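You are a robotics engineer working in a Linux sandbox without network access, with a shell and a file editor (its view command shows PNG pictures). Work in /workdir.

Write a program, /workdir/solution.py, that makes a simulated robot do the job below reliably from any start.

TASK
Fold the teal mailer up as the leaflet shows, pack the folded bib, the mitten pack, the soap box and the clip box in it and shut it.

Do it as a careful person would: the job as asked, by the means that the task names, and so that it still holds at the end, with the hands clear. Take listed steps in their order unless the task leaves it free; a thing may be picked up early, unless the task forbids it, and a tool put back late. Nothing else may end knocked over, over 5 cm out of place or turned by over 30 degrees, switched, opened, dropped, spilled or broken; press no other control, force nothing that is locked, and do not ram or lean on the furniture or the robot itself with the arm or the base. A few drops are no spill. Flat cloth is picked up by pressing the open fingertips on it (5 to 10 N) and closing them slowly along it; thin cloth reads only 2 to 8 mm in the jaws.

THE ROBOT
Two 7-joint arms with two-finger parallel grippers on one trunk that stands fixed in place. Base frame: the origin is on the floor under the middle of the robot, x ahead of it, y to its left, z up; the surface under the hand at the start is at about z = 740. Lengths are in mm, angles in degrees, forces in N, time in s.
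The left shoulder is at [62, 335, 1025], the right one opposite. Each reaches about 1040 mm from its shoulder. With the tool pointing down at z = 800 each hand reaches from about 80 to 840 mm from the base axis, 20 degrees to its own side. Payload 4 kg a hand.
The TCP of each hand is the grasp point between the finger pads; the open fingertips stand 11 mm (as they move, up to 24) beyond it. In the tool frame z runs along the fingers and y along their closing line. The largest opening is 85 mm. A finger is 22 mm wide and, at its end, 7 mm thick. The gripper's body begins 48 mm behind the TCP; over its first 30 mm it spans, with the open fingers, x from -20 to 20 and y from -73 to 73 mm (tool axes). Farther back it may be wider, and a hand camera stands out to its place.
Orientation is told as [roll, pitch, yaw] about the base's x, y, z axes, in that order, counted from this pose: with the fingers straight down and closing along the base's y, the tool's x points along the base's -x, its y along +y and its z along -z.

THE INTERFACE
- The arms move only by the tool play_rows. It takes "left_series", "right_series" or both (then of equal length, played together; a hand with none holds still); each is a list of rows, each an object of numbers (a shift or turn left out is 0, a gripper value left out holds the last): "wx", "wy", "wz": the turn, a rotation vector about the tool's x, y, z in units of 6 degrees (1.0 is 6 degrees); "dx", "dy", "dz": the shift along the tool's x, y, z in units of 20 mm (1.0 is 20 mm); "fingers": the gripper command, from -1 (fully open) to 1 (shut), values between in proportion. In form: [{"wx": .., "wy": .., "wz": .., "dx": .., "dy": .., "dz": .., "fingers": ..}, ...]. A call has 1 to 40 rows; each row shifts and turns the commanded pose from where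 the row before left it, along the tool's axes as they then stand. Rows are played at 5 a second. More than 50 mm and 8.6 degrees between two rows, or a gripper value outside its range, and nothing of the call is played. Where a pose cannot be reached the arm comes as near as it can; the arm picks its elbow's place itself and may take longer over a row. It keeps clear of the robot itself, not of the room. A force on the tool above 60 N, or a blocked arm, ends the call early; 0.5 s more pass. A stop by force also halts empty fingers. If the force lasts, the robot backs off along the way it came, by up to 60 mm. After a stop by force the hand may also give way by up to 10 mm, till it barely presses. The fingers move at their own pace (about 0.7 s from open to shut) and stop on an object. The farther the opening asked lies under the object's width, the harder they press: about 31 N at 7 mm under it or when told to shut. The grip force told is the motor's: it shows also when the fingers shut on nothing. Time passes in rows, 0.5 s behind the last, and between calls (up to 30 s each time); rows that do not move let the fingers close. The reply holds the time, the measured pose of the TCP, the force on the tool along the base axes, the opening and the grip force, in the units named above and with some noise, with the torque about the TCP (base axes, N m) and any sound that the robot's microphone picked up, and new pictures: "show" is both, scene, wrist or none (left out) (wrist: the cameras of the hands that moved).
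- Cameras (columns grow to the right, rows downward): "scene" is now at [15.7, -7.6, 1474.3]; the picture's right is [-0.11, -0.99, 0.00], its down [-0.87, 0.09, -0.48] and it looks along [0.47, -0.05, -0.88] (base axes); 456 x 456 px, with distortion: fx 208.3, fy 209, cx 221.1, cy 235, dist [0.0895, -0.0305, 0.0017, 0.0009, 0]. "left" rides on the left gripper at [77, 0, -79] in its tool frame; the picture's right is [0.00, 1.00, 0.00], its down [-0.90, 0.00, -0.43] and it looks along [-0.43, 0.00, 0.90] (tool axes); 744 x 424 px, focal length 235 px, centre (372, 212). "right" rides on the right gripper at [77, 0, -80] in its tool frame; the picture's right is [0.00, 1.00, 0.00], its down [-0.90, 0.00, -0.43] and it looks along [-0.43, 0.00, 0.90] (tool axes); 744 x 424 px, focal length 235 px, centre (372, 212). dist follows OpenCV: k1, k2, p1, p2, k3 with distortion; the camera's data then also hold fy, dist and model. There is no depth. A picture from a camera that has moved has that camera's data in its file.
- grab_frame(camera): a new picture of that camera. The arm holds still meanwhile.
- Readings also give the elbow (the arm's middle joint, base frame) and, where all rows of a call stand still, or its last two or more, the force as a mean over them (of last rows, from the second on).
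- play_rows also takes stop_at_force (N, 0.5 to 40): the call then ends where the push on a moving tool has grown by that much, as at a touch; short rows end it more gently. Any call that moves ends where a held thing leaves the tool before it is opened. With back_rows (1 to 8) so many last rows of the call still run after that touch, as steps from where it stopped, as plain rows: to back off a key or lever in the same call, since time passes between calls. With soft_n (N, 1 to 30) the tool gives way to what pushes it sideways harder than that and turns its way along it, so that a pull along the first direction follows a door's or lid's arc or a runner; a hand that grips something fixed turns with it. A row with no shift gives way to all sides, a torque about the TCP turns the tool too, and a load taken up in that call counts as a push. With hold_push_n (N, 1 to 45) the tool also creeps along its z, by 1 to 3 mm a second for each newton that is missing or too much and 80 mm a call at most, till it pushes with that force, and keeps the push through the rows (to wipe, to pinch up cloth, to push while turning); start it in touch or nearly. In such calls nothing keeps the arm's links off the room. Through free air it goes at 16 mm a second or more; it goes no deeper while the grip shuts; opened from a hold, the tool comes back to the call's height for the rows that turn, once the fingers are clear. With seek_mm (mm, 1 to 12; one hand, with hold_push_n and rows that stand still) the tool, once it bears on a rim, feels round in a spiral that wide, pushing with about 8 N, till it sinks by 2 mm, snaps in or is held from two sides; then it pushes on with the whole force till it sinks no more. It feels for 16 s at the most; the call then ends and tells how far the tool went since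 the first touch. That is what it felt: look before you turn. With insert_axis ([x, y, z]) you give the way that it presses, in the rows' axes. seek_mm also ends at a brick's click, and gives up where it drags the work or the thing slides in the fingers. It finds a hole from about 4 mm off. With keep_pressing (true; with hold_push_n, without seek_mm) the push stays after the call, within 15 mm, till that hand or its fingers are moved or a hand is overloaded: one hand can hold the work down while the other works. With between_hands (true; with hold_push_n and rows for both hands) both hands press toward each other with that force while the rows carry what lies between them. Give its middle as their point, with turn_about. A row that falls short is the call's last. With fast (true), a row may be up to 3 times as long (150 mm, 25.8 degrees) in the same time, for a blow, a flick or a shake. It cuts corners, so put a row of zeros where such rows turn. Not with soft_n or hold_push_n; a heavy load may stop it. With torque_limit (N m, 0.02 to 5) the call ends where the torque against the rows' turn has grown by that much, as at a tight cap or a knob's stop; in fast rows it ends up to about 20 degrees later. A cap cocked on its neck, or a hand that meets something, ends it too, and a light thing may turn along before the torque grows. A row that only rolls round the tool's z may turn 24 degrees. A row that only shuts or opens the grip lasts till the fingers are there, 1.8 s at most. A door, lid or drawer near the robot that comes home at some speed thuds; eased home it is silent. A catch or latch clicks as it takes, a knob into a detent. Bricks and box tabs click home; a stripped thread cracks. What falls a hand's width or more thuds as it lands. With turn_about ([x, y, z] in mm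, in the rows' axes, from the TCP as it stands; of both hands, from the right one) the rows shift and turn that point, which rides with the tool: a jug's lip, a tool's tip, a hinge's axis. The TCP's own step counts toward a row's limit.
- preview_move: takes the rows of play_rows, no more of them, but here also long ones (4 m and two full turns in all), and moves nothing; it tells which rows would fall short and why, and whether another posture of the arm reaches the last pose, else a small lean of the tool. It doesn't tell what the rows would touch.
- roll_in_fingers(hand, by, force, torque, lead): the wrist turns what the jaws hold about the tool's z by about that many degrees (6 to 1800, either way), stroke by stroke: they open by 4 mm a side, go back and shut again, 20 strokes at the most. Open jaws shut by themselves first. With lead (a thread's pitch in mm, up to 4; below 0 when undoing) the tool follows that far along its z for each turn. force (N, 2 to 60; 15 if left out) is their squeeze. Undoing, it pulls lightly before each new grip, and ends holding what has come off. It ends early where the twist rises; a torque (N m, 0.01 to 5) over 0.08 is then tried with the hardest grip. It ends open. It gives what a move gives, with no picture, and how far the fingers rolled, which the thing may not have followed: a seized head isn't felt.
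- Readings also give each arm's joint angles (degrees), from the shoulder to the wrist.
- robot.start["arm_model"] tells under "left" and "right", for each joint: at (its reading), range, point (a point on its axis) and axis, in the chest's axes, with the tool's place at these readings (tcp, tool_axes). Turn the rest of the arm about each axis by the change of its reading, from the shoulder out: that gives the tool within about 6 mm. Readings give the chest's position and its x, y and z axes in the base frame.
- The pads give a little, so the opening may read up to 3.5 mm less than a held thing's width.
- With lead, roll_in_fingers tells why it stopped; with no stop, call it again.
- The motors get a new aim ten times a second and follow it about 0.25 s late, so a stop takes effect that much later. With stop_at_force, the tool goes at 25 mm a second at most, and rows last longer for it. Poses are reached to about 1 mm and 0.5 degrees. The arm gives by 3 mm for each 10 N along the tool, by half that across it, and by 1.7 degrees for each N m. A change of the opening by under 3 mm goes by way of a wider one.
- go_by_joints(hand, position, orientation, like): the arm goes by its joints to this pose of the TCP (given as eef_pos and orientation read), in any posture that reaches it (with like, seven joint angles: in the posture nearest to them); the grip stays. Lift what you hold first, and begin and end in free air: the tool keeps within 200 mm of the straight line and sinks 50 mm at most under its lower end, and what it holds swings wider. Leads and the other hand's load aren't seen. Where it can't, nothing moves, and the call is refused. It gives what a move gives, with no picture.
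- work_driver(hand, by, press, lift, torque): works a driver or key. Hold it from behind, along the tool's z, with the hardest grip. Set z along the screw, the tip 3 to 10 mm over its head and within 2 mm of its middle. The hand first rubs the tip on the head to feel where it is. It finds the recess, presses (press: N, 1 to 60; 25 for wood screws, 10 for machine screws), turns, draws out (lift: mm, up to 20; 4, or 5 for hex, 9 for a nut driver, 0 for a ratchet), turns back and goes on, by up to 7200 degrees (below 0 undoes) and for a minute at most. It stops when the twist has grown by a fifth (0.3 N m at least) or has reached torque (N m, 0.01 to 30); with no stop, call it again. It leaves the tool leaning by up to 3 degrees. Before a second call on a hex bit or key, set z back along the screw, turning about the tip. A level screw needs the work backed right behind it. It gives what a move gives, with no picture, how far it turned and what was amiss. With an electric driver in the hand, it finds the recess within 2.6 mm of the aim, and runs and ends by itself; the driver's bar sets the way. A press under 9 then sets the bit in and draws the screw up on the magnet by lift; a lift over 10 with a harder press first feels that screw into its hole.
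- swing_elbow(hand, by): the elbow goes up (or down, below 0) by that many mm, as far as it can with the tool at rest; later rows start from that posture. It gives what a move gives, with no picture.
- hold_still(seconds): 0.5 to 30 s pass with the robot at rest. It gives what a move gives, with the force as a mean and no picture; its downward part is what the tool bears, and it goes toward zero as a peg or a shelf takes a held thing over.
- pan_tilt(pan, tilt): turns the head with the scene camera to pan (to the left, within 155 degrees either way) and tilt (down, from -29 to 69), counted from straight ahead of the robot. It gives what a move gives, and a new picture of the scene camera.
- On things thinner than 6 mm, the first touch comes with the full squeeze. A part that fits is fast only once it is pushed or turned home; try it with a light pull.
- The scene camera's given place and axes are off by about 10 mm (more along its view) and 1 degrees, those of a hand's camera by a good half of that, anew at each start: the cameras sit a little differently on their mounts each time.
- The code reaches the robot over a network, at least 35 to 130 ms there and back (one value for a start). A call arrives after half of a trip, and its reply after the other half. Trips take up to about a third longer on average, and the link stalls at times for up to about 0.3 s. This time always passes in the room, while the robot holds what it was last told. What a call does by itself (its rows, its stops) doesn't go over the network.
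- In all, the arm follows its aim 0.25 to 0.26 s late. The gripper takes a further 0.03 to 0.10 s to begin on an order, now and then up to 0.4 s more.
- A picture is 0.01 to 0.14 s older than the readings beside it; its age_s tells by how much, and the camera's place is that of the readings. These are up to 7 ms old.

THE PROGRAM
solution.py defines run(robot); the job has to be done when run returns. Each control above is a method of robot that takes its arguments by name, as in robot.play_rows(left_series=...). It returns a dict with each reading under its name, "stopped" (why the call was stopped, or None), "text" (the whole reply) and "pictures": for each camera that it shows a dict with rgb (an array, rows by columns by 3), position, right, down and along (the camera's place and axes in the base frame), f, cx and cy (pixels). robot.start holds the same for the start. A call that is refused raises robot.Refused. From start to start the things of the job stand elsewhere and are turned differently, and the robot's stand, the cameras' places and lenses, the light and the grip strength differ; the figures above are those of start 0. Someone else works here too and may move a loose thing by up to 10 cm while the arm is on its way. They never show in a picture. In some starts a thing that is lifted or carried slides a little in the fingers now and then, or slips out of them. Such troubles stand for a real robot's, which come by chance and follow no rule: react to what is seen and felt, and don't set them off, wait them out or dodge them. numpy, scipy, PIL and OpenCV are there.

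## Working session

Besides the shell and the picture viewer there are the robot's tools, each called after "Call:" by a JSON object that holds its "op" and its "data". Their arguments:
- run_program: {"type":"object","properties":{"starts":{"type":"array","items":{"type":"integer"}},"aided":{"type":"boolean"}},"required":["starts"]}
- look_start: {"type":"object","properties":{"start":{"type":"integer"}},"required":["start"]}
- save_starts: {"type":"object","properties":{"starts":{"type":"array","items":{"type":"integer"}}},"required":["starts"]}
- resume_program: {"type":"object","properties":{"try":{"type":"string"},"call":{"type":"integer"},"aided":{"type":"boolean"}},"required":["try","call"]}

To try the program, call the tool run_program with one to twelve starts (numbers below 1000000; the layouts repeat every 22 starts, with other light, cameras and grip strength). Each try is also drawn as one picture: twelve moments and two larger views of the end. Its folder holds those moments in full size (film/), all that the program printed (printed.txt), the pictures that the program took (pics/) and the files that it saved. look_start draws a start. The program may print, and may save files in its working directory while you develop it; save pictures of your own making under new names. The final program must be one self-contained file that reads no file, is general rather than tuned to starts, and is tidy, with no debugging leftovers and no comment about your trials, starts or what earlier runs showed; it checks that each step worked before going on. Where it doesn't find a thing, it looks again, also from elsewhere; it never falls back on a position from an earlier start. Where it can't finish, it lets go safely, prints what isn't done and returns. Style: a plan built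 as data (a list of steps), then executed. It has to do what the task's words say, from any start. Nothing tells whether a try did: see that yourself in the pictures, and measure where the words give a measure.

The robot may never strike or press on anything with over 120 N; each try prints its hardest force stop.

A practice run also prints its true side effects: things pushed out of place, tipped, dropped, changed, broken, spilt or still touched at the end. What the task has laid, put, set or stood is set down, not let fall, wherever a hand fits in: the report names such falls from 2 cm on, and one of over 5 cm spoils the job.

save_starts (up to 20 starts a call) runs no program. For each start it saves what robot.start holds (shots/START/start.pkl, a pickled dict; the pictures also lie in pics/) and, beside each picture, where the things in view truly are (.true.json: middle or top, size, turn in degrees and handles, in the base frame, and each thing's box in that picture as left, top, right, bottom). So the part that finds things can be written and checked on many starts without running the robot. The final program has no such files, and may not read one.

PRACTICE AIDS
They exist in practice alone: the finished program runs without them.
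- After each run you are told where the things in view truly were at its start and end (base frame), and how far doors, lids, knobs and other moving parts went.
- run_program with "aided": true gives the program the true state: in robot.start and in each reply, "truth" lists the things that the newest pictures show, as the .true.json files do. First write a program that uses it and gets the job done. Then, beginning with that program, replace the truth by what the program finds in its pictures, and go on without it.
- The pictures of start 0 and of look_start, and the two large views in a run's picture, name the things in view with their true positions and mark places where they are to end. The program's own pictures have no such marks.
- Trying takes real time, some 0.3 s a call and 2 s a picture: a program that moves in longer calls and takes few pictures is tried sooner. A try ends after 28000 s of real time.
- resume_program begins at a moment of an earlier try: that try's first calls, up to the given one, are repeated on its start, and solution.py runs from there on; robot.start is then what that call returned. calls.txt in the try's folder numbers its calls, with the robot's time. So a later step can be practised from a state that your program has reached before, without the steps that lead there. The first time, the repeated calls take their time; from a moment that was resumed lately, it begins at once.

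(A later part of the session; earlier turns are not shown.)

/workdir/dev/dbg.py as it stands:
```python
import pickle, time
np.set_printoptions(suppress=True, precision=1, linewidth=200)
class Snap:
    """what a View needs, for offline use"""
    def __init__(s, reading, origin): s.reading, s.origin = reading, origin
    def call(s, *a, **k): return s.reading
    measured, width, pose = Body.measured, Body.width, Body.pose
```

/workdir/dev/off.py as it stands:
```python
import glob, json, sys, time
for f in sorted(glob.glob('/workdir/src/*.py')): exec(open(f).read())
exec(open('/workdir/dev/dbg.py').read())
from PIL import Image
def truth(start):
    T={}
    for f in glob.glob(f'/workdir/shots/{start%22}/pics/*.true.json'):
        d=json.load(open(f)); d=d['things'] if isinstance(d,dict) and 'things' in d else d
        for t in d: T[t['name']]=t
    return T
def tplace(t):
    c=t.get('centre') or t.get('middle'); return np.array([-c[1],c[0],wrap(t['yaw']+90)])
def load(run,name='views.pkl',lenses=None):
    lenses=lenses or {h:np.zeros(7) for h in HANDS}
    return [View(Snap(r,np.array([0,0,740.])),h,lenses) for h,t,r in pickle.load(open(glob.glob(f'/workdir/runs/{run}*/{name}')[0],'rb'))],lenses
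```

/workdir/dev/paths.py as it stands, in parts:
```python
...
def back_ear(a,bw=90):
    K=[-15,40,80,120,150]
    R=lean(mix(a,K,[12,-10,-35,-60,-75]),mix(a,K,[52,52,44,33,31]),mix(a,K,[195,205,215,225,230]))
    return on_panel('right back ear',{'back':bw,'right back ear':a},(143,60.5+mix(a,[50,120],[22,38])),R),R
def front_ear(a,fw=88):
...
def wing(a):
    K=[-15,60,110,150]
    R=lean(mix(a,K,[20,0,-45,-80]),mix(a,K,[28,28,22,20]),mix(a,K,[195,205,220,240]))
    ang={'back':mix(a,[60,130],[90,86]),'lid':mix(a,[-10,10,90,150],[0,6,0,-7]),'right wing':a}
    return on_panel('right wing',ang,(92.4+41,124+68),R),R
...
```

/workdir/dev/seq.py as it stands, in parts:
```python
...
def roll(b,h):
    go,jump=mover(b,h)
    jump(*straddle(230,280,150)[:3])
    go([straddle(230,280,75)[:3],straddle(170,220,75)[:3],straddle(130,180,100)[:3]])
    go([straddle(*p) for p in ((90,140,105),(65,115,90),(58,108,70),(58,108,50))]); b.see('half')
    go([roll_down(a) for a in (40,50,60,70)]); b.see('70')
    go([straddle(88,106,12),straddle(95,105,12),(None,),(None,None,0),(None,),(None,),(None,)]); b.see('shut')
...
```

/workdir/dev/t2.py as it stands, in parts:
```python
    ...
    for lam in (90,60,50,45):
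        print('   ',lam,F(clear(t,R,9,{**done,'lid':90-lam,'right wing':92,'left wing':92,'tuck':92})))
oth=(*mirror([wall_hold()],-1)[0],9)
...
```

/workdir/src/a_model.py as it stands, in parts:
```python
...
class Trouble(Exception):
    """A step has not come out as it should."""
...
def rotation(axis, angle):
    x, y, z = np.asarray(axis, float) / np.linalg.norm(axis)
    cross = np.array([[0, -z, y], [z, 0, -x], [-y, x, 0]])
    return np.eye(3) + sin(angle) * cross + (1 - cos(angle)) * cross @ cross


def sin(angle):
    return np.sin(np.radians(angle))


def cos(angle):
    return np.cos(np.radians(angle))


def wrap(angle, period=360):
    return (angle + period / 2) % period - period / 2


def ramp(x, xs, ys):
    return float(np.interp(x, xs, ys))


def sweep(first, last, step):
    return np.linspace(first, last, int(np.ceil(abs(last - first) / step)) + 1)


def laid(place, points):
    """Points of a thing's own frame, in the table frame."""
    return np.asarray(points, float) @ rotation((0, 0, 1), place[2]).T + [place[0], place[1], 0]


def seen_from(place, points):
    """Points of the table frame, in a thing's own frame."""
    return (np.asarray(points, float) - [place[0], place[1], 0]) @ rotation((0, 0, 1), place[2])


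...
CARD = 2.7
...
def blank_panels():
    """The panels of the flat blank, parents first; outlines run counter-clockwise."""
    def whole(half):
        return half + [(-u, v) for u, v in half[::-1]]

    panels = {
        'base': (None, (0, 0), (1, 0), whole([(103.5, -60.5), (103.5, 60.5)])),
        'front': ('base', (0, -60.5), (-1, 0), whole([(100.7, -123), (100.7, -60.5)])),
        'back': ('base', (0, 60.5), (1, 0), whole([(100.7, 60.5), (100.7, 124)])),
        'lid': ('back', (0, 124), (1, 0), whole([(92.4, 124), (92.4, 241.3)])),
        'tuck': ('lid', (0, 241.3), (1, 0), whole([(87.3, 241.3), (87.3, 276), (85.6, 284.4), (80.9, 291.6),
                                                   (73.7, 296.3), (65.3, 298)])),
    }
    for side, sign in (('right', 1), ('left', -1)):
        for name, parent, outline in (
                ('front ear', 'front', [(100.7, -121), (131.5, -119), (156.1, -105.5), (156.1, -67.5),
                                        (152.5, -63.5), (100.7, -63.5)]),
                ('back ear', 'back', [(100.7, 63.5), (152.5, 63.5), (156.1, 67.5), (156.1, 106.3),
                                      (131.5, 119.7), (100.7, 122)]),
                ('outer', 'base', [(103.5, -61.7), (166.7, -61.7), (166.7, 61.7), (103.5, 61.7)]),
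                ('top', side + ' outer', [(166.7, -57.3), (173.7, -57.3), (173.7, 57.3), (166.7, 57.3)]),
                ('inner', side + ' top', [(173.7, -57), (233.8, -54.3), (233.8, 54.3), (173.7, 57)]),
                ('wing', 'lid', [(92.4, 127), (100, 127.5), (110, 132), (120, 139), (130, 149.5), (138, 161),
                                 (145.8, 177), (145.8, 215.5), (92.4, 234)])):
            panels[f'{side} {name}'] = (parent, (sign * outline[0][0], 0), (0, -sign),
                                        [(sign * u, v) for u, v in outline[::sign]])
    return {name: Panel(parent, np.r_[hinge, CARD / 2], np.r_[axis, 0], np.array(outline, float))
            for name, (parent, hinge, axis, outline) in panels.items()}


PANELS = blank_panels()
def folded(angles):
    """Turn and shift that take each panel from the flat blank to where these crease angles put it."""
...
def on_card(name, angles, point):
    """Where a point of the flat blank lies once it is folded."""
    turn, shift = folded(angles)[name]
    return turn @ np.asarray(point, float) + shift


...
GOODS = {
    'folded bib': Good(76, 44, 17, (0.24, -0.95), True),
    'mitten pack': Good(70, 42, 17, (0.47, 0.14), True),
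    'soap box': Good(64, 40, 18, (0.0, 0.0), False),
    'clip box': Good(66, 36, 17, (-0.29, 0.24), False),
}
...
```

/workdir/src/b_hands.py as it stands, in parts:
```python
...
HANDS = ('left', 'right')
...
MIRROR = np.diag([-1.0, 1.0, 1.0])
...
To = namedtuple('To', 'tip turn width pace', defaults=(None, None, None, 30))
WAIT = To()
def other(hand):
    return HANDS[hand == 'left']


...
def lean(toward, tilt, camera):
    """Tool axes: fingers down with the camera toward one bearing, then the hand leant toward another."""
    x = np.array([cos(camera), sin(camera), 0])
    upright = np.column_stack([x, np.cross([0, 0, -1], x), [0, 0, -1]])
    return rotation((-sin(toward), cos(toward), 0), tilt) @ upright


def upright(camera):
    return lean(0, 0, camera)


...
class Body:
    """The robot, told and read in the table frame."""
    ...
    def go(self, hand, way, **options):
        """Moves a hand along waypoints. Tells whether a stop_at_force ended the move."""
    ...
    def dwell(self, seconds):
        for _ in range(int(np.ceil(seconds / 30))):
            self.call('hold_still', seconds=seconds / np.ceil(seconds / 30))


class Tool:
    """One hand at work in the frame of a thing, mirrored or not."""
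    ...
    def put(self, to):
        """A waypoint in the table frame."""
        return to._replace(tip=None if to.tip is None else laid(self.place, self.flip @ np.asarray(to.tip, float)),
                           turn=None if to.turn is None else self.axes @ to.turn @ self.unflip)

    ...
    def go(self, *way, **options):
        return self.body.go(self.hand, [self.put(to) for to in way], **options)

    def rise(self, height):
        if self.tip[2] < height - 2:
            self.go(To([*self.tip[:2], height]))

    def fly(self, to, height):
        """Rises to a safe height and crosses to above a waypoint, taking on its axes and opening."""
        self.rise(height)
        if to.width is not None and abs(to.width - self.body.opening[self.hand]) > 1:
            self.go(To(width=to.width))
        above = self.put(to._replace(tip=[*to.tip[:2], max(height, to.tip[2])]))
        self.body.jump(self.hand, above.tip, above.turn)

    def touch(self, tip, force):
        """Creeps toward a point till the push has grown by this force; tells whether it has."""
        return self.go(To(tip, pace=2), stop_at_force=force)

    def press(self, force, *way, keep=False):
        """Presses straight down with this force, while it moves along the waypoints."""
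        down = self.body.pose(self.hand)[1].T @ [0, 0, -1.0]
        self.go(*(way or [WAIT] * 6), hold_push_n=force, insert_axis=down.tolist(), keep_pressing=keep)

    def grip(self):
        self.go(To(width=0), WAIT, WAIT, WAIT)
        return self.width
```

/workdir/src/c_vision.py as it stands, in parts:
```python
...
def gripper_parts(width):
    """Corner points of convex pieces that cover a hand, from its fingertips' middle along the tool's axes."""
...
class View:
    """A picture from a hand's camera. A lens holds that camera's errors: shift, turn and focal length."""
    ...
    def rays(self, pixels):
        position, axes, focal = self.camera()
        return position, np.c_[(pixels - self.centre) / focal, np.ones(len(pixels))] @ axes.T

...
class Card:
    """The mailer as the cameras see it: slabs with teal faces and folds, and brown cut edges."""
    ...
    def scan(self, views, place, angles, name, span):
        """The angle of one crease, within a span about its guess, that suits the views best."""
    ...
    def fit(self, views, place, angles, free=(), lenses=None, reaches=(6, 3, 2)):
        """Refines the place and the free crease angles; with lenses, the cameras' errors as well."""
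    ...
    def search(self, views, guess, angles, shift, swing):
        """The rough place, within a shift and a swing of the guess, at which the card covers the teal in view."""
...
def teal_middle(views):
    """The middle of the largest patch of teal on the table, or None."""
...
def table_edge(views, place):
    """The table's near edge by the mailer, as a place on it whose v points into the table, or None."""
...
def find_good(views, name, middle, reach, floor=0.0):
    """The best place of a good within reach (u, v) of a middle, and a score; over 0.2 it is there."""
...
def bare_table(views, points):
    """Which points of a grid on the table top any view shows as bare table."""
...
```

```bash
cd /workdir; cat > /tmp/t.py <<'E'
exec(open('/workdir/dev/off.py').read())
V,L=load('044'); L['left'][:]=[6.7,2,-18,-.5,.4,-.4,.8]; L['right'][:]=[1.3,2.1,-.4,.2,-.2,-.1,-2.1]
def ray(i,x,y):
    p,r=V[i].rays(np.array([[x,y]],float)); return p,r[0]/np.linalg.norm(r[0])
def tri(*obs):
    A=0;b=0
    for o in obs:
        p,r=ray(*o); M=np.eye(3)-np.outer(r,r); A=A+M; b=b+M@p
    return np.linalg.solve(A,b)
print('bottom corners',tri((2,112,246),(3,1090-744,251)),tri((2,323,269),(3,1293-744,271)))
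print('fig6 centre',tri((2,103,339),(3,1126-744,343)))
print('text',tri((2,132,296),(3,1120-744,300)))
for s in range(22):
    T=truth(s); print(s,[ (n[:6],tplace(T[n]).round().astype(int).tolist()) for n in ['teal mailer',*GOODS] if n in T],[ (n,T[n].get('centre')) for n in T if 'leaf' in n or 'sheet' in n])
E
python /tmp/t.py; cat dev/ortho.py | head -30
```

```text
bottom corners [281.7 870.2  -1. ] [-137.8  920.4    2.5]
fig6 centre [213.3 966.5 129.2]
text [222.2 945.   55.8]
0 [('teal m', [63, 590, -17]), ('folded', [-210, 553, 41]), ('mitten', [-321, 537, 125]), ('soap b', [471, 542, 162]), ('clip b', [412, 746, 130])] []
1 [('teal m', [10, 592, -36]), ('folded', [-320, 777, -19]), ('mitten', [-374, 556, 39]), ('soap b', [260, 564, 61]), ('clip b', [346, 558, 67])] []
2 [('teal m', [-111, 525, -6]), ('folded', [-312, 780, 107]), ('mitten', [-444, 753, 129]), ('soap b', [232, 781, 165]), ('clip b', [184, 684, 41])] []
3 [('teal m', [370, 507, -50]), ('folded', [105, 701, 60]), ('mitten', [422, 888, 145]), ('clip b', [568, 278, 141])] []
4 [('teal m', [-4, 521, -14]), ('folded', [-197, 800, -172]), ('mitten', [-332, 626, 68]), ('soap b', [457, 503, 59]), ('clip b', [364, 572, -110])] []
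5 [('teal m', [-45, 511, 11]), ('folded', [-286, 766, 27]), ('mitten', [-449, 704, 38]), ('soap b', [278, 754, -100]), ('clip b', [199, 668, 25])] []
6 [('teal m', [-91, 534, -13]), ('folded', [-369, 658, 110]), ('mitten', [-342, 471, -132]), ('soap b', [220, 455, -43]), ('clip b', [150, 757, -150])] []
7 [('teal m', [49, 571, -23]), ('folded', [-93, 800, 72]), ('mitten', [-249, 685, 27]), ('soap b', [410, 561, 102]), ('clip b', [416, 728, 135])] []
8 [('teal m', [25, 610, 4]), ('folded', [-356, 503, -36]), ('mitten', [-231, 809, 15]), ('soap b', [396, 599, -4]), ('clip b', [324, 498, -37])] []
9 [('teal m', [-102, 572, 14]), ('folded', [-400, 653, 172]), ('mitten', [-367, 759, 63]), ('soap b', [213, 555, 35]), ('clip b', [184, 758, -98])] []
10 [('teal m', [21, 591, 9]), ('folded', [-281, 596, -115]), ('mitten', [-304, 490, -117]), ('soap b', [479, 655, 152]), ('clip b', [354, 655, -148])] []
11 [('teal m', [6, 586, -125]), ('folded', [-258, 577, -120]), ('mitten', [-333, 724, 164]), ('soap b', [338, 554, -172]), ('clip b', [323, 642, 109])] []
12 [('teal m', [-204, 559, -56]), ('folded', [-436, 683, -82]), ('mitten', [-435, 444, 151]), ('soap b', [159, 659, -158]), ('clip b', [91, 465, 30])] []
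13 [('teal m', [16, 498, 21]), ('folded', [-327, 511, -92]), ('mitten', [-302, 690, 56]), ('soap b', [378, 555, 21]), ('clip b', [165, 734, -15])] []
14 [('teal m', [-24, 504, -7]), ('folded', [-453, 533, 92]), ('mitten', [-351, 695, -52]), ('soap b', [296, 602, -85]), ('clip b', [234, 664, -90])] []
15 [('teal m', [8, 599, 11]), ('folded', [-315, 540, 24]), ('mitten', [-288, 716, 124]), ('soap b', [337, 568, -40]), ('clip b', [401, 762, 21])] []
16 [('teal m', [49, 532, 1]), ('folded', [-278, 453, -160]), ('mitten', [-250, 686, -94]), ('soap b', [301, 661, -57]), ('clip b', [448, 617, -16])] []
17 [('teal m', [118, 583, -13]), ('folded', [-52, 803, -72]), ('mitten', [-226, 517, 118]), ('soap b', [379, 670, -154]), ('clip b', [516, 599, 169])] []
18 [('teal m', [50, 477, -28]), ('folded', [-190, 430, -178]), ('mitten', [-98, 694, -160]), ('soap b', [369, 574, -112]), ('clip b', [357, 443, -37])] []
19 [('teal m', [-16, 575, -27]), ('folded', [-438, 603, -175]), ('mitten', [-301, 714, 173]), ('soap b', [314, 506, 88]), ('clip b', [236, 581, -16])] []
20 [('teal m', [1, 562, 1]), ('folded', [-230, 711, -52]), ('mitten', [-352, 543, 13]), ('soap b', [411, 512, -121]), ('clip b', [221, 699, 139])] []
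21 [('teal m', [135, 506, 8]), ('folded', [-174, 402, 8]), ('mitten', [-287, 562, 139]), ('soap b', [468, 472, 86]), ('clip b', [353, 672, 86])] []
import json, numpy as np, cv2
from PIL import Image
def load(p):
    c=json.load(open(p.replace('.png','.json')))
    c={k:(np.array(v) if isinstance(v,list) else v) for k,v in c.items()}
    c['rgb']=np.array(Image.open(p).convert('RGB')); return c
def project(c,P):
    d=P-c['position']; z=d@c['along']; x=d@c['right']/z; y=d@c['down']/z
    if 'dist' in c:
        k1,k2,p1,p2,k3=c['dist']; r2=x*x+y*y; g=1+k1*r2+k2*r2**2+k3*r2**3
        x,y=x*g+2*p1*x*y+p2*(r2+2*x*x), y*g+p1*(r2+2*y*y)+2*p2*x*y
    u=c['f']*x+c['cx']; v=c.get('fy',c['f'])*y+c['cy']
    u=np.where(z>0,u,-1e4)
    return u,v
def ortho(c,org,yaw,ur,vr,s,z=743):
    # box frame: u to the right, v to the back; image up = +v
    a=np.radians(yaw); U=np.array([np.cos(a),np.sin(a),0]); V=np.array([-np.sin(a),np.cos(a),0])
    us=np.arange(ur[0],ur[1],1/s); vs=np.arange(vr[1],vr[0],-1/s)
    P=np.array([org[0],org[1],z])+us[None,:,None]*U+vs[:,None,None]*V
    x,y=project(c,P)
    return cv2.remap(c['rgb'],x.astype('f4'),y.astype('f4'),cv2.INTER_CUBIC)
def grid(im,ur,vr,s,step=20):
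    im=im.copy()
    for u in range(int(np.ceil(ur[0]/step))*step,ur[1],step):
        for v in range(int(np.ceil(vr[0]/step))*step,vr[1],step):
            cv2.circle(im,(int((u-ur[0])*s),int((vr[1]-v)*s)),1,(255,0,0),-1)
        cv2.putText(im,str(u),(int((u-ur[0])*s)-12,12),0,.35,(255,0,0))
    for v in range(int(np.ceil(vr[0]/step))*step,vr[1],step):
        cv2.putText(im,str(v),(0,int((vr[1]-v)*s)+4),0,.35,(255,0,0))
    return im
```

```bash
cd /workdir; for r in 042; do echo "=== $r"; awk '/^def run\(/{p=1} p' runs/${r}_start20/solution.py | cut -c1-240; cut -c1-170 runs/${r}_start20/printed.txt | grep -v jump; done;  awk '/^def run\(/{p=1} p' runs/040_start20/solution.py | cut -c1-200; grep -E '^    ' runs/040_start20/printed.txt | cut -c1-150 | head -14; grep -n "heard" runs/038_start20/printed.txt | head -3 | cut -c1-250
```

```text
=== 042
def run(robot):
    b=Bot(robot); b.truthbox(); b.w['right']=40; b.w['left']=0; b.log=False
    go,jump=mover(b,'right'); b.setbox(513,-5,-89)
    go([(*tuck_press(x),None,5) for x in steps(90,122,6)]); b.see('122')
    go([tuck_press(x) for x in steps(122,50,6)]); up(b,'right',260); b.see('free')
    b.go(right=[((200,0,280),)]); release(b,'left',36,140); b.truthbox()
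    pin_wall(b,'left'); b.log=True
    shut(b,'right')
    for i in range(2): dwell(b,'right',30); b.see('later')
    2 122 515,-1,742 y-88 t0 FW=90 LFE=90 LIW=88 LLW=95 LOW=90 LT=92 L=-3 RLW=96 RT=92 TF=115
    5 free 515,-2,742 y-88 t0 BW=89 FW=90 LFE=90 LIW=88 LLW=95 LOW=90 LT=92 L=1 RFE=90 TF=59
    14 pinned 515,-2,741 y-88 t0 BW=89 FW=90 LFE=90 LIW=88 LLW=95 LOW=90 LT=92 L=1 RLW=96 TF=59
17  r tip[ 36.   51.5 221.1] e[ 1.  -0.5 -0.8] 0.1 F[ 0.4 -0.9  0.2] w59.8 oF[-0.8 -3.  19.8]  
    18 above 515,-2,741 y-88 t0 BW=89 FW=90 LFE=90 LIW=88 LLW=95 LOW=90 LT=92 L=1 RLW=96 TF=59
19  r tip[ 35.6  47.7 169.7] e[ 0.7 -0.2 -0.2] 0.2 F[ 0.2 -1.   2.2] w59.8 oF[-1.1 -1.1 18.9]  
    20 down 515,-2,741 y-88 t0 BW=89 FW=90 LFE=90 LIW=88 LLW=95 LOW=90 LT=92 L=3 RLW=96 TF=105
21  r tip[ 35.7  39.4 167.3] e[ 0.8 -0.4  0.8] 0.3 F[-1.  -0.9  2.9] w44.7 oF[-1.3 -2.3 19.4]  
    22 90 515,-2,741 y-88 t0 FW=90 LFE=90 LIW=88 LLW=95 LOW=90 LT=92 L=4 RLW=96 RT=92 TF=108
23  r tip[ 35.8  -9.5 110.8] e[0.8 0.7 3.7] 0.7 F[-0.3 -2.1  7. ] w63.6 oF[-1.7 -2.9 19.5]  
    24 45 515,-2,741 y-88 t0 LFE=90 LIW=88 LLW=95 LOW=90 LT=92 L=38 RIW=88 RLW=96 RT=92 TF=111
25  r tip[ 35.3 -16.3  97.8] e[0.3 0.3 4.2] 0.8 F[ 1.  -1.9  8.1] w63.6 oF[-1.9 -1.9 18.7]  
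    26 30 515,-2,741 y-88 t0 FW=90 LFE=90 LIW=88 LLW=95 LOW=90 LT=92 L=52 RLW=96 RT=92 TF=109
27  r tip[ 35.3 -19.5  90.5] e[0.3 0.4 3.6] 0.8 F[-0.3 -2.8  7.4] w64.0 oF[-1.3 -1.7 18.5]  
    28 22 515,-2,741 y-88 t0 FW=90 LFE=90 LIW=88 LLW=95 LOW=90 LT=92 L=60 RLW=96 RT=92 TF=107
29  r tip[ 35.1 -23.1  83.7] e[0.2 0.3 3.9] 0.8 F[-0.1 -1.6  7.9] w63.5 oF[-1.2 -1.5 18.8]  
    30 14 515,-2,741 y-88 t0 FW=90 LFE=90 LIW=88 LLW=95 LOW=90 LT=92 L=68 RLW=96 RT=92 TF=104
31  r tip[ 35.6 -39.9  80. ] e[0.6 2.3 0.9] 0.8 F[0.4 3.8 2.8] w85.2 oF[-2.2 -1.9 18.5]  
    32 opened 514,-3,741 y-89 t0 FW=90 LFE=90 LIW=88 LLW=95 LOW=90 LT=92 L=73 RLW=96 RT=92 TF=102
33  r tip[ 36.  -42.6  70.5] e[1.  1.2 1. ] 0.6 F[-0.2  1.5  3.6] w85.2 oF[-2.2 -1.9 18.6]  
    34 3 514,-3,741 y-89 t0 FW=90 LFE=90 LIW=88 LLW=95 LOW=90 LT=92 L=83 RLW=96 RT=92 TF=96
35  r tip[ 35.7 -40.5  61.4] e[0.7 3.2 4.8] 1.3 F[0.7 1.8 9.1] w86.0 oF[-2.1 -2.  18.2]  
    36 pressed 514,-3,741 y-89 t0 FW=89 LFE=90 LIW=88 LLW=95 LOW=90 LT=92 L=91 RLW=96 RT=92 TF=89
37  r tip[ 35.8 -43.3  90.3] e[ 0.8  0.6 -0.8] 0.3 F[ 0.4 -1.4  0. ] w84.8 oF[-2.6 -1.8 19.5]  
    38 eased 514,-3,741 y-89 t0 FW=89 LFE=90 LIW=88 LLW=95 LOW=90 LT=92 L=91 RLW=96 RT=92 TF=89
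40  r tip[ 35.8 -43.4  90.1] e[ 0.8  0.5 -1. ] 0.2 F[1.3 0.4 0.6] w84.8 oF[-2.8 -1.4 19.7]  
    41 later 514,-3,741 y-89 t0 FW=89 LFE=90 LIW=88 LLW=95 LOW=90 LT=92 L=91 RLW=96 RT=92 TF=89
42  r tip[ 35.9 -40.6  61.4] e[0.9 3.2 4.8] 1.1 F[2.5 1.8 7. ] w86.0 oF[-1.4 -1.3 18. ]  
45  r tip[ 35.9 -40.7  61.3] e[0.9 3.1 4.7] 1.1 F[1.6 1.2 6.5] w86.0 oF[-2.4 -1.2 18.7]  
    46 pressed 514,-4,741 y-89 t0 FW=89 LFE=90 LIW=88 LLW=95 LOW=90 LT=92 L=91 RFE=90 RLW=96 TF=89
47  r tip[ 35.5 -43.3  91.3] e[0.5 0.6 0.2] 0.3 F[-0.3 -0.6 -0.9] w84.8 oF[-3.  -0.9 18.5]  
    48 eased 514,-4,741 y-89 t0 FW=89 LFE=90 LIW=88 LLW=95 LOW=90 LT=92 L=91 RLW=96 RT=92 TF=89
49  r tip[ 35.4 -41.8 199. ] e[-0.1  1.4 -0.9] 0.2 F[-0.5  0.   0.2] w84.8 oF[-2.7 -2.9 21.7]  
    50 free 515,-4,741 y-89 t0 BW=91 FW=89 LFE=90 LIW=88 LLW=95 LOW=90 LT=92 L=91 RT=92 TF=89
52  r tip[ 35.4 -41.7 199.1] e[-0.1  1.5 -0.8] 0.2 F[ 0.1 -0.5  0.4] w84.8 oF[-0.2  0.2 18.8]  
    53 later 515,-4,741 y-89 t0 BW=91 FW=89 LFE=90 LIW=88 LLW=95 LOW=90 LT=92 L=91 RT=91 TF=89
55  r tip[ 35.4 -41.7 199.1] e[-0.1  1.5 -0.8] 0.2 F[0.2 0.7 0.1] w84.8 oF[-1.5 -0.5 18.3]  
    56 later 515,-4,741 y-89 t0 BW=91 FW=89 LFE=90 LIW=88 LLW=95 LOW=90 LT=92 L=91 RT=91 TF=89
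def run(robot):
    b=Bot(robot); b.truthbox(); b.w['right']=0; b.w['left']=0
    fold_tuck(b,'right')
    4 above 513,-5,742 y-89 t0 BW=89 FW=90 LFE=90 LIW=88 LLW=95 LOW=90 LT=92 L=-1 RLW=96 TF=-1
    6 touch 513,-5,742 y-89 t0 BW=89 FW=90 LFE=90 LIW=88 LLW=95 LOW=90 LT=92 L=-1 RLW=96 TF=-1
    8 ahead 513,-5,742 y-89 t0 BW=89 FW=90 LFE=90 LIW=88 LLW=95 LOW=90 LT=92 L=7 RLW=96 TF=1
    10 down 514,-2,742 y-88 t0 BW=89 FW=90 LFE=90 LIW=88 LLW=95 LOW=90 LT=92 L=8 RLW=96 TF=7
    13 tuck 60 515,-1,742 y-88 t0 BW=89 FW=90 LFE=90 LIW=88 LLW=95 LOW=90 LT=92 L=2 RLW=96 TF=55
    15 tuck 90 515,-1,742 y-88 t0 BW=89 FW=90 LFE=90 LIW=88 LLW=95 LOW=90 LT=92 RLW=96 TF=88
    17 tuck 120 515,-1,742 y-88 t0 FW=90 LFE=90 LIW=88 LLW=95 LOW=90 LT=92 L=-2 RLW=96 RT=92 TF=114
    19 tuck 150 515,-1,742 y-88 t0 FW=90 LFE=90 LIW=88 LLW=95 LOW=90 LT=92 L=-3 RLW=96 RT=92 TF=141
    22 held 515,-2,742 y-88 t0 FW=90 LFE=90 LIW=88 LLW=95 LOW=90 LT=92 L=-4 RLW=96 RT=92 TF=143
    25 free 515,-2,742 y-88 t0 BW=85 FW=90 LFE=90 LIW=88 LLW=95 LOW=90 LT=92 L=1 RLW=96 TF=86
2:2  r tip[100.    0.   65.4] e[0. 0. 0.] 0.0 F[-0.  -1.   0.2] w0.2 oF[-0.3 -0.5  0.7]  heard: click, click
```

```bash
cd /workdir; cat > src/d_paths.py <<'E'
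# ---------------------------------------------------------------- hand paths on the mailer

BACK_CREASE = np.array([0, 60.5, CARD / 2])
DOWN = upright(270)


def moved(to, *shift):
    return to._replace(tip=np.add(to.tip, shift))


def camera_at(u, v, z, bearing, tilt=0):
    """The open hand with its camera at this point."""
    turn = upright(bearing) @ rotation((0, 1, 0), tilt)
    return To(np.array([u, v, z]) - turn @ [77, 0, -90], turn, 85)


def pitched(to, angle):
    """A waypoint carried along as the mailer's front is raised about the back crease."""
    turn = rotation((-1, 0, 0), angle)
    return To(BACK_CREASE + turn @ (to.tip - BACK_CREASE), turn @ to.turn, pace=8)


def behind(name, angles, spot, turn):
    """The shut fingertips bearing on the outer face of a panel, at a spot of the flat blank."""
    normal = folded(angles)[name][0][:, 2]
    corner = 11 * abs(turn[:, 0] @ normal) + 7 * abs(turn[:, 1] @ normal)
    return To(on_card(name, angles, [*spot, 0]) - normal * corner, turn, 0)


def under_front_edge(angle, depth=16, width=50):
    """Open jaws whose lower finger is a ramp under the front edge, raised about the back crease."""
    turn = lean(-90, 30, 180)
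    edge = BACK_CREASE + rotation((-1, 0, 0), angle) @ [80, -183.5, 0]
    return To(edge + turn[:, 2] * depth + np.array([0, cos(30), sin(30)]) * (width / 2 - 1), turn, width, 12)


def on_front_wall(base, wall):
    """Jaws on the front wall, with base and wall at these angles from the table."""
    crease = BACK_CREASE + rotation((-1, 0, 0), base) @ [80, -121, 0]
    return To(crease + rotation((-1, 0, 0), wall) @ [0, -40, 0], lean(-90, 90 - wall, 180))


def astride_front_wall(angle, u, z):
    """Upright jaws astride the leaning front wall: one tip on its inner face, the other pad on its edge."""
    inner = -60.5 + (CARD / 2 - (z - CARD / 2) * cos(angle)) / sin(angle)
    outer = on_card('front', {'front': angle}, [u, -123, 0])[1]
    return To(np.array([u, (inner + outer) / 2, z]), upright(0), inner - outer, 8)


def push_back_wall(angle, angles):
    """The finger takes the lid by its far edge and slides down toward the wall; past 143 it only presses down."""
    turn = lean(ramp(angle, [40, 70], [-8, 0]), ramp(angle, [110, 135], [45, 30]), 90)
    if angle < 90:
        edge = on_card('tuck', {'back': angle}, [45, 298, 0])
        return To(edge + [-14, ramp(angle - angles['back'], [0, 8], [32, 14]), -24], turn, 0)
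    to = behind('tuck', {'back': min(angle, 143)}, (35, ramp(angle, [105, 135], [272, 110])), turn)
    return to if angle <= 143 else moved(to, 0, (143 - angle) / 6, 143 - angle)._replace(pace=3)


def push_back_ear(angle, angles):
    stages = [-15, 40, 80, 120, 150]
    turn = lean(ramp(angle, stages, [12, -10, -35, -60, -75]), ramp(angle, stages, [52, 52, 44, 33, 31]),
                ramp(angle, stages, [195, 205, 215, 225, 230]))
    return behind('right back ear', {'back': angles['back'], 'right back ear': angle},
                  (143, ramp(angle, [50, 120], [82.5, 98.5])), turn)


def push_front_ear(angle, angles):
    return behind('right front ear', {'front': angles['front'], 'right front ear': angle}, (143, -98.5),
                  upright(ramp(angle, [60, 160], [200, 250])))


def push_side(angle, angles=None):
    spot = (ramp(angle, [8, 30], [224, 213.5]), ramp(angle, [22, 45], [-40, -28]))
    return behind('right outer', {'right outer': angle}, spot, lean(0, ramp(angle, [20, 80], [50, 25]), 180))


def astride_side(inner, outer, z, pace=6):
    """Open jaws astride the side wall, with the faces of their pads at these u."""
    return To(np.array([(inner + outer) / 2, 0, z]), DOWN, outer - inner, pace)


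def roll_down(angle):
    """The inner finger keeps on the inner wall as that swings down from level."""
    return astride_side(96.5 - 52 * cos(angle) - CARD / 2 * sin(angle), 106,
                        64 - 52 * sin(angle) + CARD / 2 * cos(angle))


def push_wing(angle, angles):
    """The lid gives way a little, first forward and then backward, as the wing is pushed round."""
    stages = [-15, 60, 110, 160]
    turn = lean(ramp(angle, stages, [25, 10, -35, -75]), ramp(angle, stages, [35, 35, 32, 30]),
                ramp(angle, stages, [200, 205, 205, 215]))
    giving = {'back': ramp(angle, [-10, 10, 90, 130], [90, 92, 92, 88]), 'right wing': angle,
              'lid': ramp(angle, [-10, 15, 60, 90, 150], [0, 9, 8, 3, -7])}
    return behind('right wing', giving, (ramp(angle, [60, 120], [136.4, 132.4]), 182), turn)


def press_tuck(angle):
    """The fingertips press on the tuck flap's edge, and on its face once it hangs down."""
    giving = {'back': ramp(angle, [90, 140], [89, 86]), 'lid': ramp(angle, [40, 90, 150], [3, 0, -4]), 'tuck': angle}
    if angle <= 90:
        tip = on_card('tuck', giving, [38, 298, CARD / 2]) + [0, 0, CARD / 2 * sin(angle)]
    else:
        tip = on_card('tuck', giving, [38, ramp(angle, [90, 120], [278, 284]), 0]) + [0, -20, 0]
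    return To(tip, upright(292), 40, 5)


def on_lid(angle, along, width):
    """The rear fingertip on the lid, so far along it from its crease."""
    return To(on_card('lid', {'back': 90, 'lid': angle}, [35, 124 + along, 0]) - [0, width / 2, 0],
              upright(180), width, 6)


def pinch_lid(angle):
    """Open jaws astride the tuck crease, one tip on the lid and the other keeping the tuck flap bent in."""
    width, tuck = ramp(angle, [25, 45], [44, 62]), ramp(angle, [45, 60, 76], [112, 110, 104])
    from_crease = width * sin(tuck + angle - 90) / sin(tuck)
    return on_lid(angle, 117.3 + CARD / 2 * sin(tuck / 2) / cos(tuck / 2) - from_crease, width)


# How a crease is bent past its mark, so that it springs back to it. The path starts `margin` degrees short of the
# panel, comes in by the `entry` offsets, goes to `over`, stays some seconds, goes back to `leave` and off by `exit`.
Bend = namedtuple('Bend', 'path margin entry over seconds leave exit rest least')
BENDS = {
    'back': Bend(push_back_wall, 0, [(170, -70, 90), (120, 0, 20)], 160, 60, 80, (170, -10, 30), 91, 84),
    'back ear': Bend(push_back_ear, 16, [(70, 18, 90), (40, 18, 5), (0, 18, 0)], 163, 15, 85, (20, -20, 90), 95, 82),
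    'front ear': Bend(push_front_ear, 24, [(0, 0, 90)], 152, 15, 75, (10, 0, 90), 89, 82),
    'wing': Bend(push_wing, 25, [(70, 12, 80), (40, 12, 5), (0, 12, 0)], 160, 15, 75, (50, -10, 60), 95, 86),
}


E
cat > src/e_steps.py <<'E'
# ---------------------------------------------------------------- the steps

WORK_V = 510
SURVEY = [(230, 400, 400, 270), (230, 600, 380, 270)]
SURVEY_AGAIN = [(420, 450, 380, 240), (130, 640, 330, 200)]
LOOKOUTS = [(170, -40, 380, 270), (190, -90, 350, 215, 10)]
CALIBRATION = [(30, 40, 250, 180, 20), (130, 190, 300, 90, 10), (120, -60, 230, 270)]
PARKED = To(np.array([310, 0, 290]), upright(180))

# Where a good goes: the side its jaws close on (0: across it, 90: along it), the hand's lean, the fingertips' height
# on the good and at letting go, the point where it is set down, and the u that it is then pushed out to.
Slot = namedtuple('Slot', 'jaws lean grip_z drop_z spot push_to')


def corners(name, place, margin=0):
    good = GOODS[name]
    return laid(place, [(u * (good.length / 2 + margin), v * (good.width / 2 + margin), 0)
                        for u, v in ((-1, -1), (1, -1), (1, 1), (-1, 1))])


def hand_cloud(width):
    shares = np.linspace(0, 1, 9)[:, None, None, None]
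    return np.concatenate([(part[:, None] * shares + part * (1 - shares)).reshape(-1, 3)
                           for part in gripper_parts(width)])


class Job:
    """What is known of the scene, and the steps that work on it."""

    def __init__(self, robot):
        self.body, self.card = Body(robot), Card()
        self.lenses = {hand: np.zeros(7) for hand in HANDS}
        self.place, self.angles, self.locked = np.zeros(3), {}, set()
        self.edge, self.station, self.bare = None, None, None
        self.goods, self.packed, self.grips, self.carrier = {}, [], {}, None

    # ------------------------------------------------------------ looking

    def tool(self, hand, place=None):
        return Tool(self.body, hand, self.place if place is None else place, mirrored=hand == 'left')

    @property
    def headroom(self):
        return max(150, on_card('tuck', {'back': self.angles.get('back', 0)}, [0, 298, 0])[2] + 50)

    def view(self, hand, spot=None, place=None):
        if spot:
            self.tool(hand, place).fly(camera_at(*spot), self.headroom)
        return View(self.body, hand, self.lenses)

    def park(self, hand):
        self.tool(hand).fly(PARKED, self.headroom)

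    def survey_views(self, spots):
        for spot in spots:
            for hand in HANDS:
                self.tool(hand, (0, 0, 0)).fly(camera_at(*spot), max(230, self.headroom))
            yield from (self.view(hand) for hand in HANDS)

    def fitted(self, views, place, expected):
        """Takes over the mailer's place and angles from the views, if they bear them out."""
        angles = {**self.angles, **expected}
        for name in expected:
            angles[name] = self.card.scan(views, place, angles, name, 30)
        free = [name for name in angles if name not in self.locked]
        place, angles = self.card.fit(views, place, angles, free)
        support = self.card.support(views, place, angles)
        if len(support) < 60 or support.mean() < 0.6:
            return False
        self.place, self.angles = place, angles
        return True

    def inspect(self, hand, expected=None, spots=LOOKOUTS):
        """Looks at the mailer for its place and angles; `expected` has guesses for creases that were just bent."""
        views, expected = [], expected or {}
        for spot in spots:
            views.append(self.view(hand, spot))
            if self.fitted(views, self.place, expected):
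                return
            guess = self.card.search(views, self.place, {**self.angles, **expected}, 112, 32)
            if self.fitted(views, guess, expected):
                return
        raise Trouble('the mailer is not to be made out')

    def find_blank(self, views):
        middle = teal_middle(views)
        if middle is None:
            return False
        guesses = [self.card.search(views, np.r_[laid((*middle[:2], angle), [0, -70, 0])[:2], angle], {}, 32, 16)
                   for angle in range(0, 360, 30)]
        place = max(guesses, key=lambda guess: self.card.support(views, guess, {}).mean())
        self.place, _ = self.card.fit(views, place, {}, lenses=self.lenses, reaches=(8, 4, 2))
        self.edge = table_edge(views, self.place)
        return self.edge is not None and self.card.support(views, self.place, {}).mean() > 0.75

    def find_goods(self, views, names):
        """Notes where these goods lie; tells whether all were found."""
        found = {name: find_good(views, name, (0, 600), np.array([620, 340])) for name in names}
        self.goods.update({name: place for name, (place, score) in found.items() if score > SEEN})
        return all(score > SEEN for _, score in found.values())

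    def survey(self):
        views = []
        for spots in (SURVEY, SURVEY_AGAIN):
            views += self.survey_views(spots)
            if self.find_blank(views) and self.find_goods(views, GOODS):
                self.bare = bare_table(views, TABLE_GRID)
                return
        raise Trouble('the mailer, the table edge or one of the goods is not to be found')

    def calibrate(self):
        """Finds the hand cameras' errors from views of the flat blank from all sides."""
        self.inspect('right')
        views = []
        for hand in HANDS:
            self.park(other(hand))
            views += [self.view(hand, spot) for spot in LOOKOUTS[:1] + CALIBRATION]
        self.park('right')
        lenses = dict(self.lenses)
        place, _ = self.card.fit(views, self.place, {}, lenses=lenses, reaches=(6, 3, 2, 1.5))
        errors, self.lenses = dict(self.lenses), self.lenses
        self.lenses.update(lenses)
        if self.card.support(views, place, {}).mean() < 0.85:
            self.lenses.update(errors)
            raise Trouble('the views of the blank do not agree')
        self.place = place

    # ------------------------------------------------------------ bringing the blank to the table edge

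    def by_edge(self, u, depth):
        """The place at this u that lies square to the table's edge and so far in from it."""
        along = (u - laid(self.edge, [0, depth, 0])[0]) / cos(self.edge[2])
        return np.r_[laid(self.edge, [along, depth, 0])[:2], self.edge[2]]

    def work_place(self, station):
        return self.by_edge(station[0], max(60, 83 + WORK_V - station[1]))

    @staticmethod
    def strokes(place, station):
        """The places that the blank passes through: it is brought over in one stroke, and turned in several."""
        swing = wrap(station[2] - place[2])
        return [np.r_[laid(station, HUB)[:2] - laid((0, 0, angle), HUB)[:2], angle]
                for angle in place[2] + sweep(0, swing + 1e-6, 60)[1:]]

    def room_left(self, station):
        """For each cell of the table, how far it is from all that the blank and the fingers will sweep."""
        swept = np.ones(TABLE_GRID.shape[:2], np.uint8)
        stops = [self.place, *self.strokes(self.place, station)]
        shapes = [(place, panel.outline) for first, last in zip(stops, stops[1:])
                  for place in np.linspace(first, last, 12) for panel in PANELS.values()]
        shapes += [(self.work_place(station), outline) for outline in FINGER_ROOM]
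        for place, outline in shapes:
            cells = (laid(place, np.c_[outline, np.zeros(len(outline))]) - TABLE_GRID[0, 0])[:, :2] / CELL
            cv2.fillConvexPoly(swept, np.round(cells).astype(np.int32), 0)
        return cv2.distanceTransform(swept, cv2.DIST_L2, 5) * CELL

    def in_the_way(self, room):
        def least_room(name, place):
            outline = corners(name, place)
            points = np.linspace(outline, np.roll(outline, 1, axis=0), 6).reshape(-1, 3)
            cells = (points - TABLE_GRID[0, 0])[:, 1::-1] / CELL
            return map_coordinates(room, cells.T, order=1, mode='nearest').min()

        return [name for name, place in self.goods.items() if least_room(name, place) < 12]

    def clear_way(self):
        """Picks the station at the table's edge, and sets goods aside that the work there would touch."""
        stations = [self.by_edge(u, 83) for u in (0, -20, 20, -40, 40)]
        self.station = min(stations, key=lambda station: len(self.in_the_way(self.room_left(station))))
        room = self.room_left(self.station)
        for _ in range(8):
            names = self.in_the_way(room)
            if not names:
                return
            self.set_aside(names[0], room)
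        raise Trouble('goods are still in the way')

    def slide_blank(self):
        """Slides the blank under open fingertips till its front wall overhangs the table's edge."""
        for stroke in range(9):
            miss = self.place - self.station
            if np.hypot(*miss[:2]) < 4 and abs(wrap(miss[2])) < 1.2:
                return
            hand = HANDS[int(self.place[0] > -60)]
            self.park(other(hand)) if stroke == 0 else None
            goal = self.strokes(self.place, self.station)[0]
            tool, flip = self.tool(hand, (0, 0, 0)), MIRROR if hand == 'left' else np.eye(3)
            swing = (goal[2] - self.place[2]) * flip[0, 0]
            start = To(flip @ laid(self.place, HUB), upright(100 - swing / 2), 85)
            tool.fly(start, self.headroom)
            self.bear_on(tool, start, 12)
            if stroke == 0:
                self.body.origin[2] += self.touched - CARD + 0.5
            tool.press(12, To([*(flip @ laid(goal, HUB))[:2], tool.tip[2]], upright(100 + swing / 2), pace=10), WAIT)
            tool.rise(40)
            self.place = goal
            self.inspect(hand)
        raise Trouble('the blank does not come to the table edge')

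    def bear_on(self, tool, spot, force, keep=False):
        """Comes down on a spot and presses there."""
        tool.go(moved(spot, 0, 0, 14))
        if not tool.touch(moved(spot, 0, 0, -10).tip, 6):
            raise Trouble('the fingertips met nothing')
        self.touched = tool.tip[2]
        tool.press(force, keep=keep)

    def pin(self, hand, spot, force):
        tool = self.tool(hand)
        tool.fly(moved(spot, 30, 0, 0), self.headroom)
        tool.go(moved(spot, 0, 0, 50))
        self.bear_on(tool, spot, force, keep=True)

    # ------------------------------------------------------------ folding

    def crease_walls(self):
        """With the back wall pinned, tips the base up by the front wall; lays it down again with that wall upright."""
        left, right = self.tool('left'), self.seize_front_edge()
        right.go(*(on_front_wall(angle, angle) for angle in sweep(60, 100, 6)))
        right.go(*(on_front_wall(angle, max(angle, 90)) for angle in sweep(100, 46, 6)))
        left.rise(120)
        left.go(To([300, 60, 200]))
        right.go(*(on_front_wall(angle, 90) for angle in sweep(46, 6, 6)))
        self.place = self.work_place(self.station)
        right = self.tool('right')
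        right.go(on_front_wall(6, 90)._replace(pace=8), on_front_wall(0, 90)._replace(pace=6),
                 *(on_front_wall(0, angle) for angle in [*sweep(90, 115, 6), *sweep(115, 62, 6)]))
        self.pin('left', To([203, 0, CARD], upright(0), 85), 22)
        right.go(To(width=40), WAIT, WAIT, To(on_front_wall(0, 62).tip + np.array([0, -cos(62), sin(62)]) * 70))
        self.inspect('right', {'back': 36, 'front': 57, 'lid': 0})
        if self.angles['back'] < 24 or self.angles['front'] < 42:
            raise Trouble('the front and back walls have not taken their creases')

    def seize_front_edge(self):
        for _ in range(3):
            self.slide_blank()
            self.view('right', LOOKOUTS[0]) if False else None
            pinned = self.place
            self.pin('left', To([92, 98, CARD], lean(90, 15, 90), 85), 18)
            self.inspect('right')
            right = self.tool('right')
            if np.hypot(*(self.place - pinned)[:2]) < 6:
                start = under_front_edge(0)
                right.fly(moved(start, 0, -15, 60), self.headroom)
                right.go(moved(start, 0, -15, 60)._replace(pace=30), moved(start, 0, -8, 0),
                         *map(under_front_edge, sweep(0, 58, 4)), under_front_edge(59, 22, 25),
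                         on_front_wall(60, 60)._replace(width=4))
                if 2 < right.grip() < 6:
                    return right
                right.go(To(width=50), WAIT, moved(under_front_edge(58), 0, -60, 40))
            self.tool('left').rise(120)
            self.inspect('right', {'back': 0})
        raise Trouble('the front wall is not to be seized')

    def bend(self, hand, crease):
        name, bend = crease if crease in PANELS else f'{hand} {crease}', BENDS[crease]
        for extra in (0, 4, 8):
            tool, angles = self.tool(hand), {name: 0, **self.angles}
            first, over = angles[name] - bend.margin, bend.over + extra
            entry = [moved(bend.path(first, angles), *offset) for offset in bend.entry]
            tool.fly(entry[0], self.headroom)
            tool.go(*entry, *(bend.path(angle, angles) for angle in sweep(first, over, 5)))
            self.body.dwell(bend.seconds * (1 + extra / 4))
            tool.go(*(bend.path(angle, angles)._replace(pace=30) for angle in sweep(over, bend.leave, 6)),
                    moved(bend.path(bend.leave, angles), *bend.exit))
            self.inspect(hand, {name: bend.rest})
            if self.angles[name] >= bend.least:
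                return
        raise Trouble(f'the {name} crease springs back')

    def stand_back_wall(self):
        self.bend('right', 'back')
        self.tool('left').rise(self.headroom)
        self.inspect('right', {'left back ear': -22, 'right back ear': -22})

    def hold_front(self, hand, u):
        """Grips the front wall and holds it upright."""
        for _ in range(3):
            angle = min(self.angles['front'], 90) if not self.grips else 90
            tool, z = self.tool(hand), 38 if angle > 85 else 28
            start = astride_front_wall(angle, u, z)
            start = start._replace(width=start.width + 30, pace=20)
            tool.fly(start, self.headroom)
            tool.go(moved(start, 0, 0, 50)._replace(pace=30), start)
            if angle <= 85:
                tool.go(*(to for step in sweep(angle, 90, 12) for to in (astride_front_wall(step, u, z), WAIT)))
            if 1.5 < tool.grip() < 5:
                self.grips[hand], self.angles['front'] = tool.put(astride_front_wall(90, u, z)), 90
                return
            tool.go(To(width=36), WAIT, WAIT)
            self.inspect(hand, {'front': angle})
        raise Trouble('the front wall is not to be gripped')

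    def let_go(self, hand):
        tool = self.tool(hand)
        tool.go(To(width=36), WAIT, WAIT)
        del self.grips[hand]
        tool.rise(130)
        self.inspect(hand)

    def hand_over(self, hand):
        self.hold_front(hand, 75)
        self.let_go(other(hand))

    def raise_side(self, hand):
        """The holding hand tips the mailer up so that a finger gets under the side flap, which it pushes upright."""
        name, holder = f'{hand} outer', Tool(self.body, other(hand), self.place)
        held = self.grips[other(hand)]
        held = To(seen_from(self.place, held.tip), holder.axes.T @ held.turn)
        for extra in (0, 8, 16):
            tool, start = self.tool(hand), push_side(6)
            tool.fly(moved(start, 40, 0, 90), self.headroom)
            holder.go(*(pitched(held, angle) for angle in sweep(0, 25, 5)))
            tool.go(moved(start, 40, 0, 90), moved(start, 25, 0, 0)._replace(pace=20), start._replace(pace=10),
                    *map(push_side, sweep(6, 25, 5)))
            holder.go(*(pitched(held, angle) for angle in sweep(25, 0, 5)))
            tool.go(*map(push_side, [*sweep(25, 102 + extra, 5), *sweep(102 + extra, 45, 7)]),
                    moved(push_side(45), 40, 0, 10), moved(push_side(45), 60, 0, 80))
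            self.inspect(hand, {name: 52, f'{hand} top': 0, f'{hand} inner': 0, 'back': self.angles['back']})
            if self.angles[name] > 40:
                return
        raise Trouble(f'the {hand} side wall does not come up')

    def true_back_wall(self, hand):
        """Nudges the lid from behind till the back wall stands square."""
        turn = lean(0, 20, 180)
        for angle in (94, 97, 101, 106):
            if self.angles['back'] >= 87:
                return
            tool = self.tool(hand)
            start = moved(behind('tuck', self.angles, (70, 272), turn), 0, 35, 0)
            end = behind('tuck', {'back': angle}, (70, 276), turn)
            tool.fly(moved(start, 130, 0, 20), self.headroom)
            tool.go(moved(start, 130, 0, 20), start, end._replace(pace=8), moved(end, 0, 50, 0),
                    moved(end, 160, 50, 20))
            self.inspect(hand, {'back': 88})
        if self.angles['back'] < 85:
            raise Trouble('the back wall does not stay square')

    def roll_side(self, hand):
        """Rolls the side wall over the ears, squeezes it, and presses its tabs home."""
        self.true_back_wall(hand)
        tool = self.tool(hand)
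        tool.fly(astride_side(230, 280, 150), self.headroom)
        tool.go(astride_side(230, 280, 75, 30), astride_side(170, 220, 75, 30), astride_side(130, 180, 100, 30),
                astride_side(90, 140, 105), astride_side(65, 115, 90), astride_side(58, 108, 70),
                astride_side(58, 108, 50), *map(roll_down, (40, 50, 60, 70)),
                astride_side(88, 106, 12), astride_side(95, 105, 12), WAIT)
        if not 7.5 < tool.grip() < 12:
            raise Trouble(f'the {hand} side wall has not rolled over')
        tool.go(To(width=30), WAIT, To([100, 0, 85]), To(width=0), WAIT, WAIT, To([100, 0, 72]))
        tool.touch([100, 0, 55], 25)
        seated = abs(tool.tip[2] - 65.5) < 2
        tool.rise(130)
        square = {f'{hand} {name}': 90 for name in ('outer', 'top', 'inner', 'front ear', 'back ear')}
        self.angles.update(square)
        self.locked.update(square)
        self.inspect(hand)
        if not seated:
            raise Trouble(f'the tabs of the {hand} side wall are not home')

    # ------------------------------------------------------------ shutting

    def bend_tuck(self):
        """Tips the tuck flap over by its edge. It is bent no further than it needs, as its spring holds the lid."""
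        for _ in range(3):
            tool = self.tool('right')
            edge = To(on_card('tuck', self.angles, [38, 298, CARD / 2]), upright(292), 40)
            tool.fly(moved(edge, 60, -20, 50), self.headroom)
            tool.go(moved(edge, 0, 0, 12))
            if tool.touch(moved(edge, 0, 0, -10).tip, 5):
                edge = To(tool.tip, pace=4)
                tool.press(9, WAIT, WAIT, moved(edge, 0, -26, 0))
                tool.go(moved(edge, 0, -30, -16)._replace(pace=3), WAIT, WAIT, *map(press_tuck, sweep(45, 122, 6)),
                        *(press_tuck(angle)._replace(pace=30) for angle in sweep(122, 50, 6)))
            self.inspect('right', {'tuck': 59})
            if self.angles['tuck'] > 40:
                return
        raise Trouble('the tuck flap does not bend')

    def shut_lid(self):
        """Leads the lid down with the tuck flap held in, and presses it home."""
        turn = lean(0, 30, 0)
        self.pin('left', To(np.array([104.85, -12, 65.9]) + turn[:, 0] * 5, turn, 40), 20)
        self.inspect('right')
        tool, above = self.tool('right'), To(np.array([35, 52, 222]), upright(180), 60)
        tool.fly(moved(above, 20, 0, 48), self.headroom)
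        tool.go(above, moved(above, 0, -4, -52)._replace(pace=6), *map(pinch_lid, sweep(0, 76, 4.5)),
                *(on_lid(angle, 62, 85) for angle in (78, 82, 85, 87)))
        home = on_lid(90, 62, 85)
        tool.touch(moved(home, 0, 0, -10).tip, 10)
        tool.go(moved(home, 0, 0, 8)._replace(pace=2), moved(home, 0, 0, 25))
        left = self.tool('left')
        left.go(To(left.tip + [0, 0, 15], pace=5), To(left.tip + [60, 0, 90]))
        self.angles.update({'lid': 90, 'tuck': 90, 'left wing': 90, 'right wing': 90})
        self.inspect('right', {'lid': 90})
        if self.angles['lid'] + self.angles['back'] < 175:
            raise Trouble('the lid stands ajar')


E
python - <<'E'
import re
s=open('/workdir/src/b_hands.py').read()
print(s.count('def rise'))
E
```

```text
1
```

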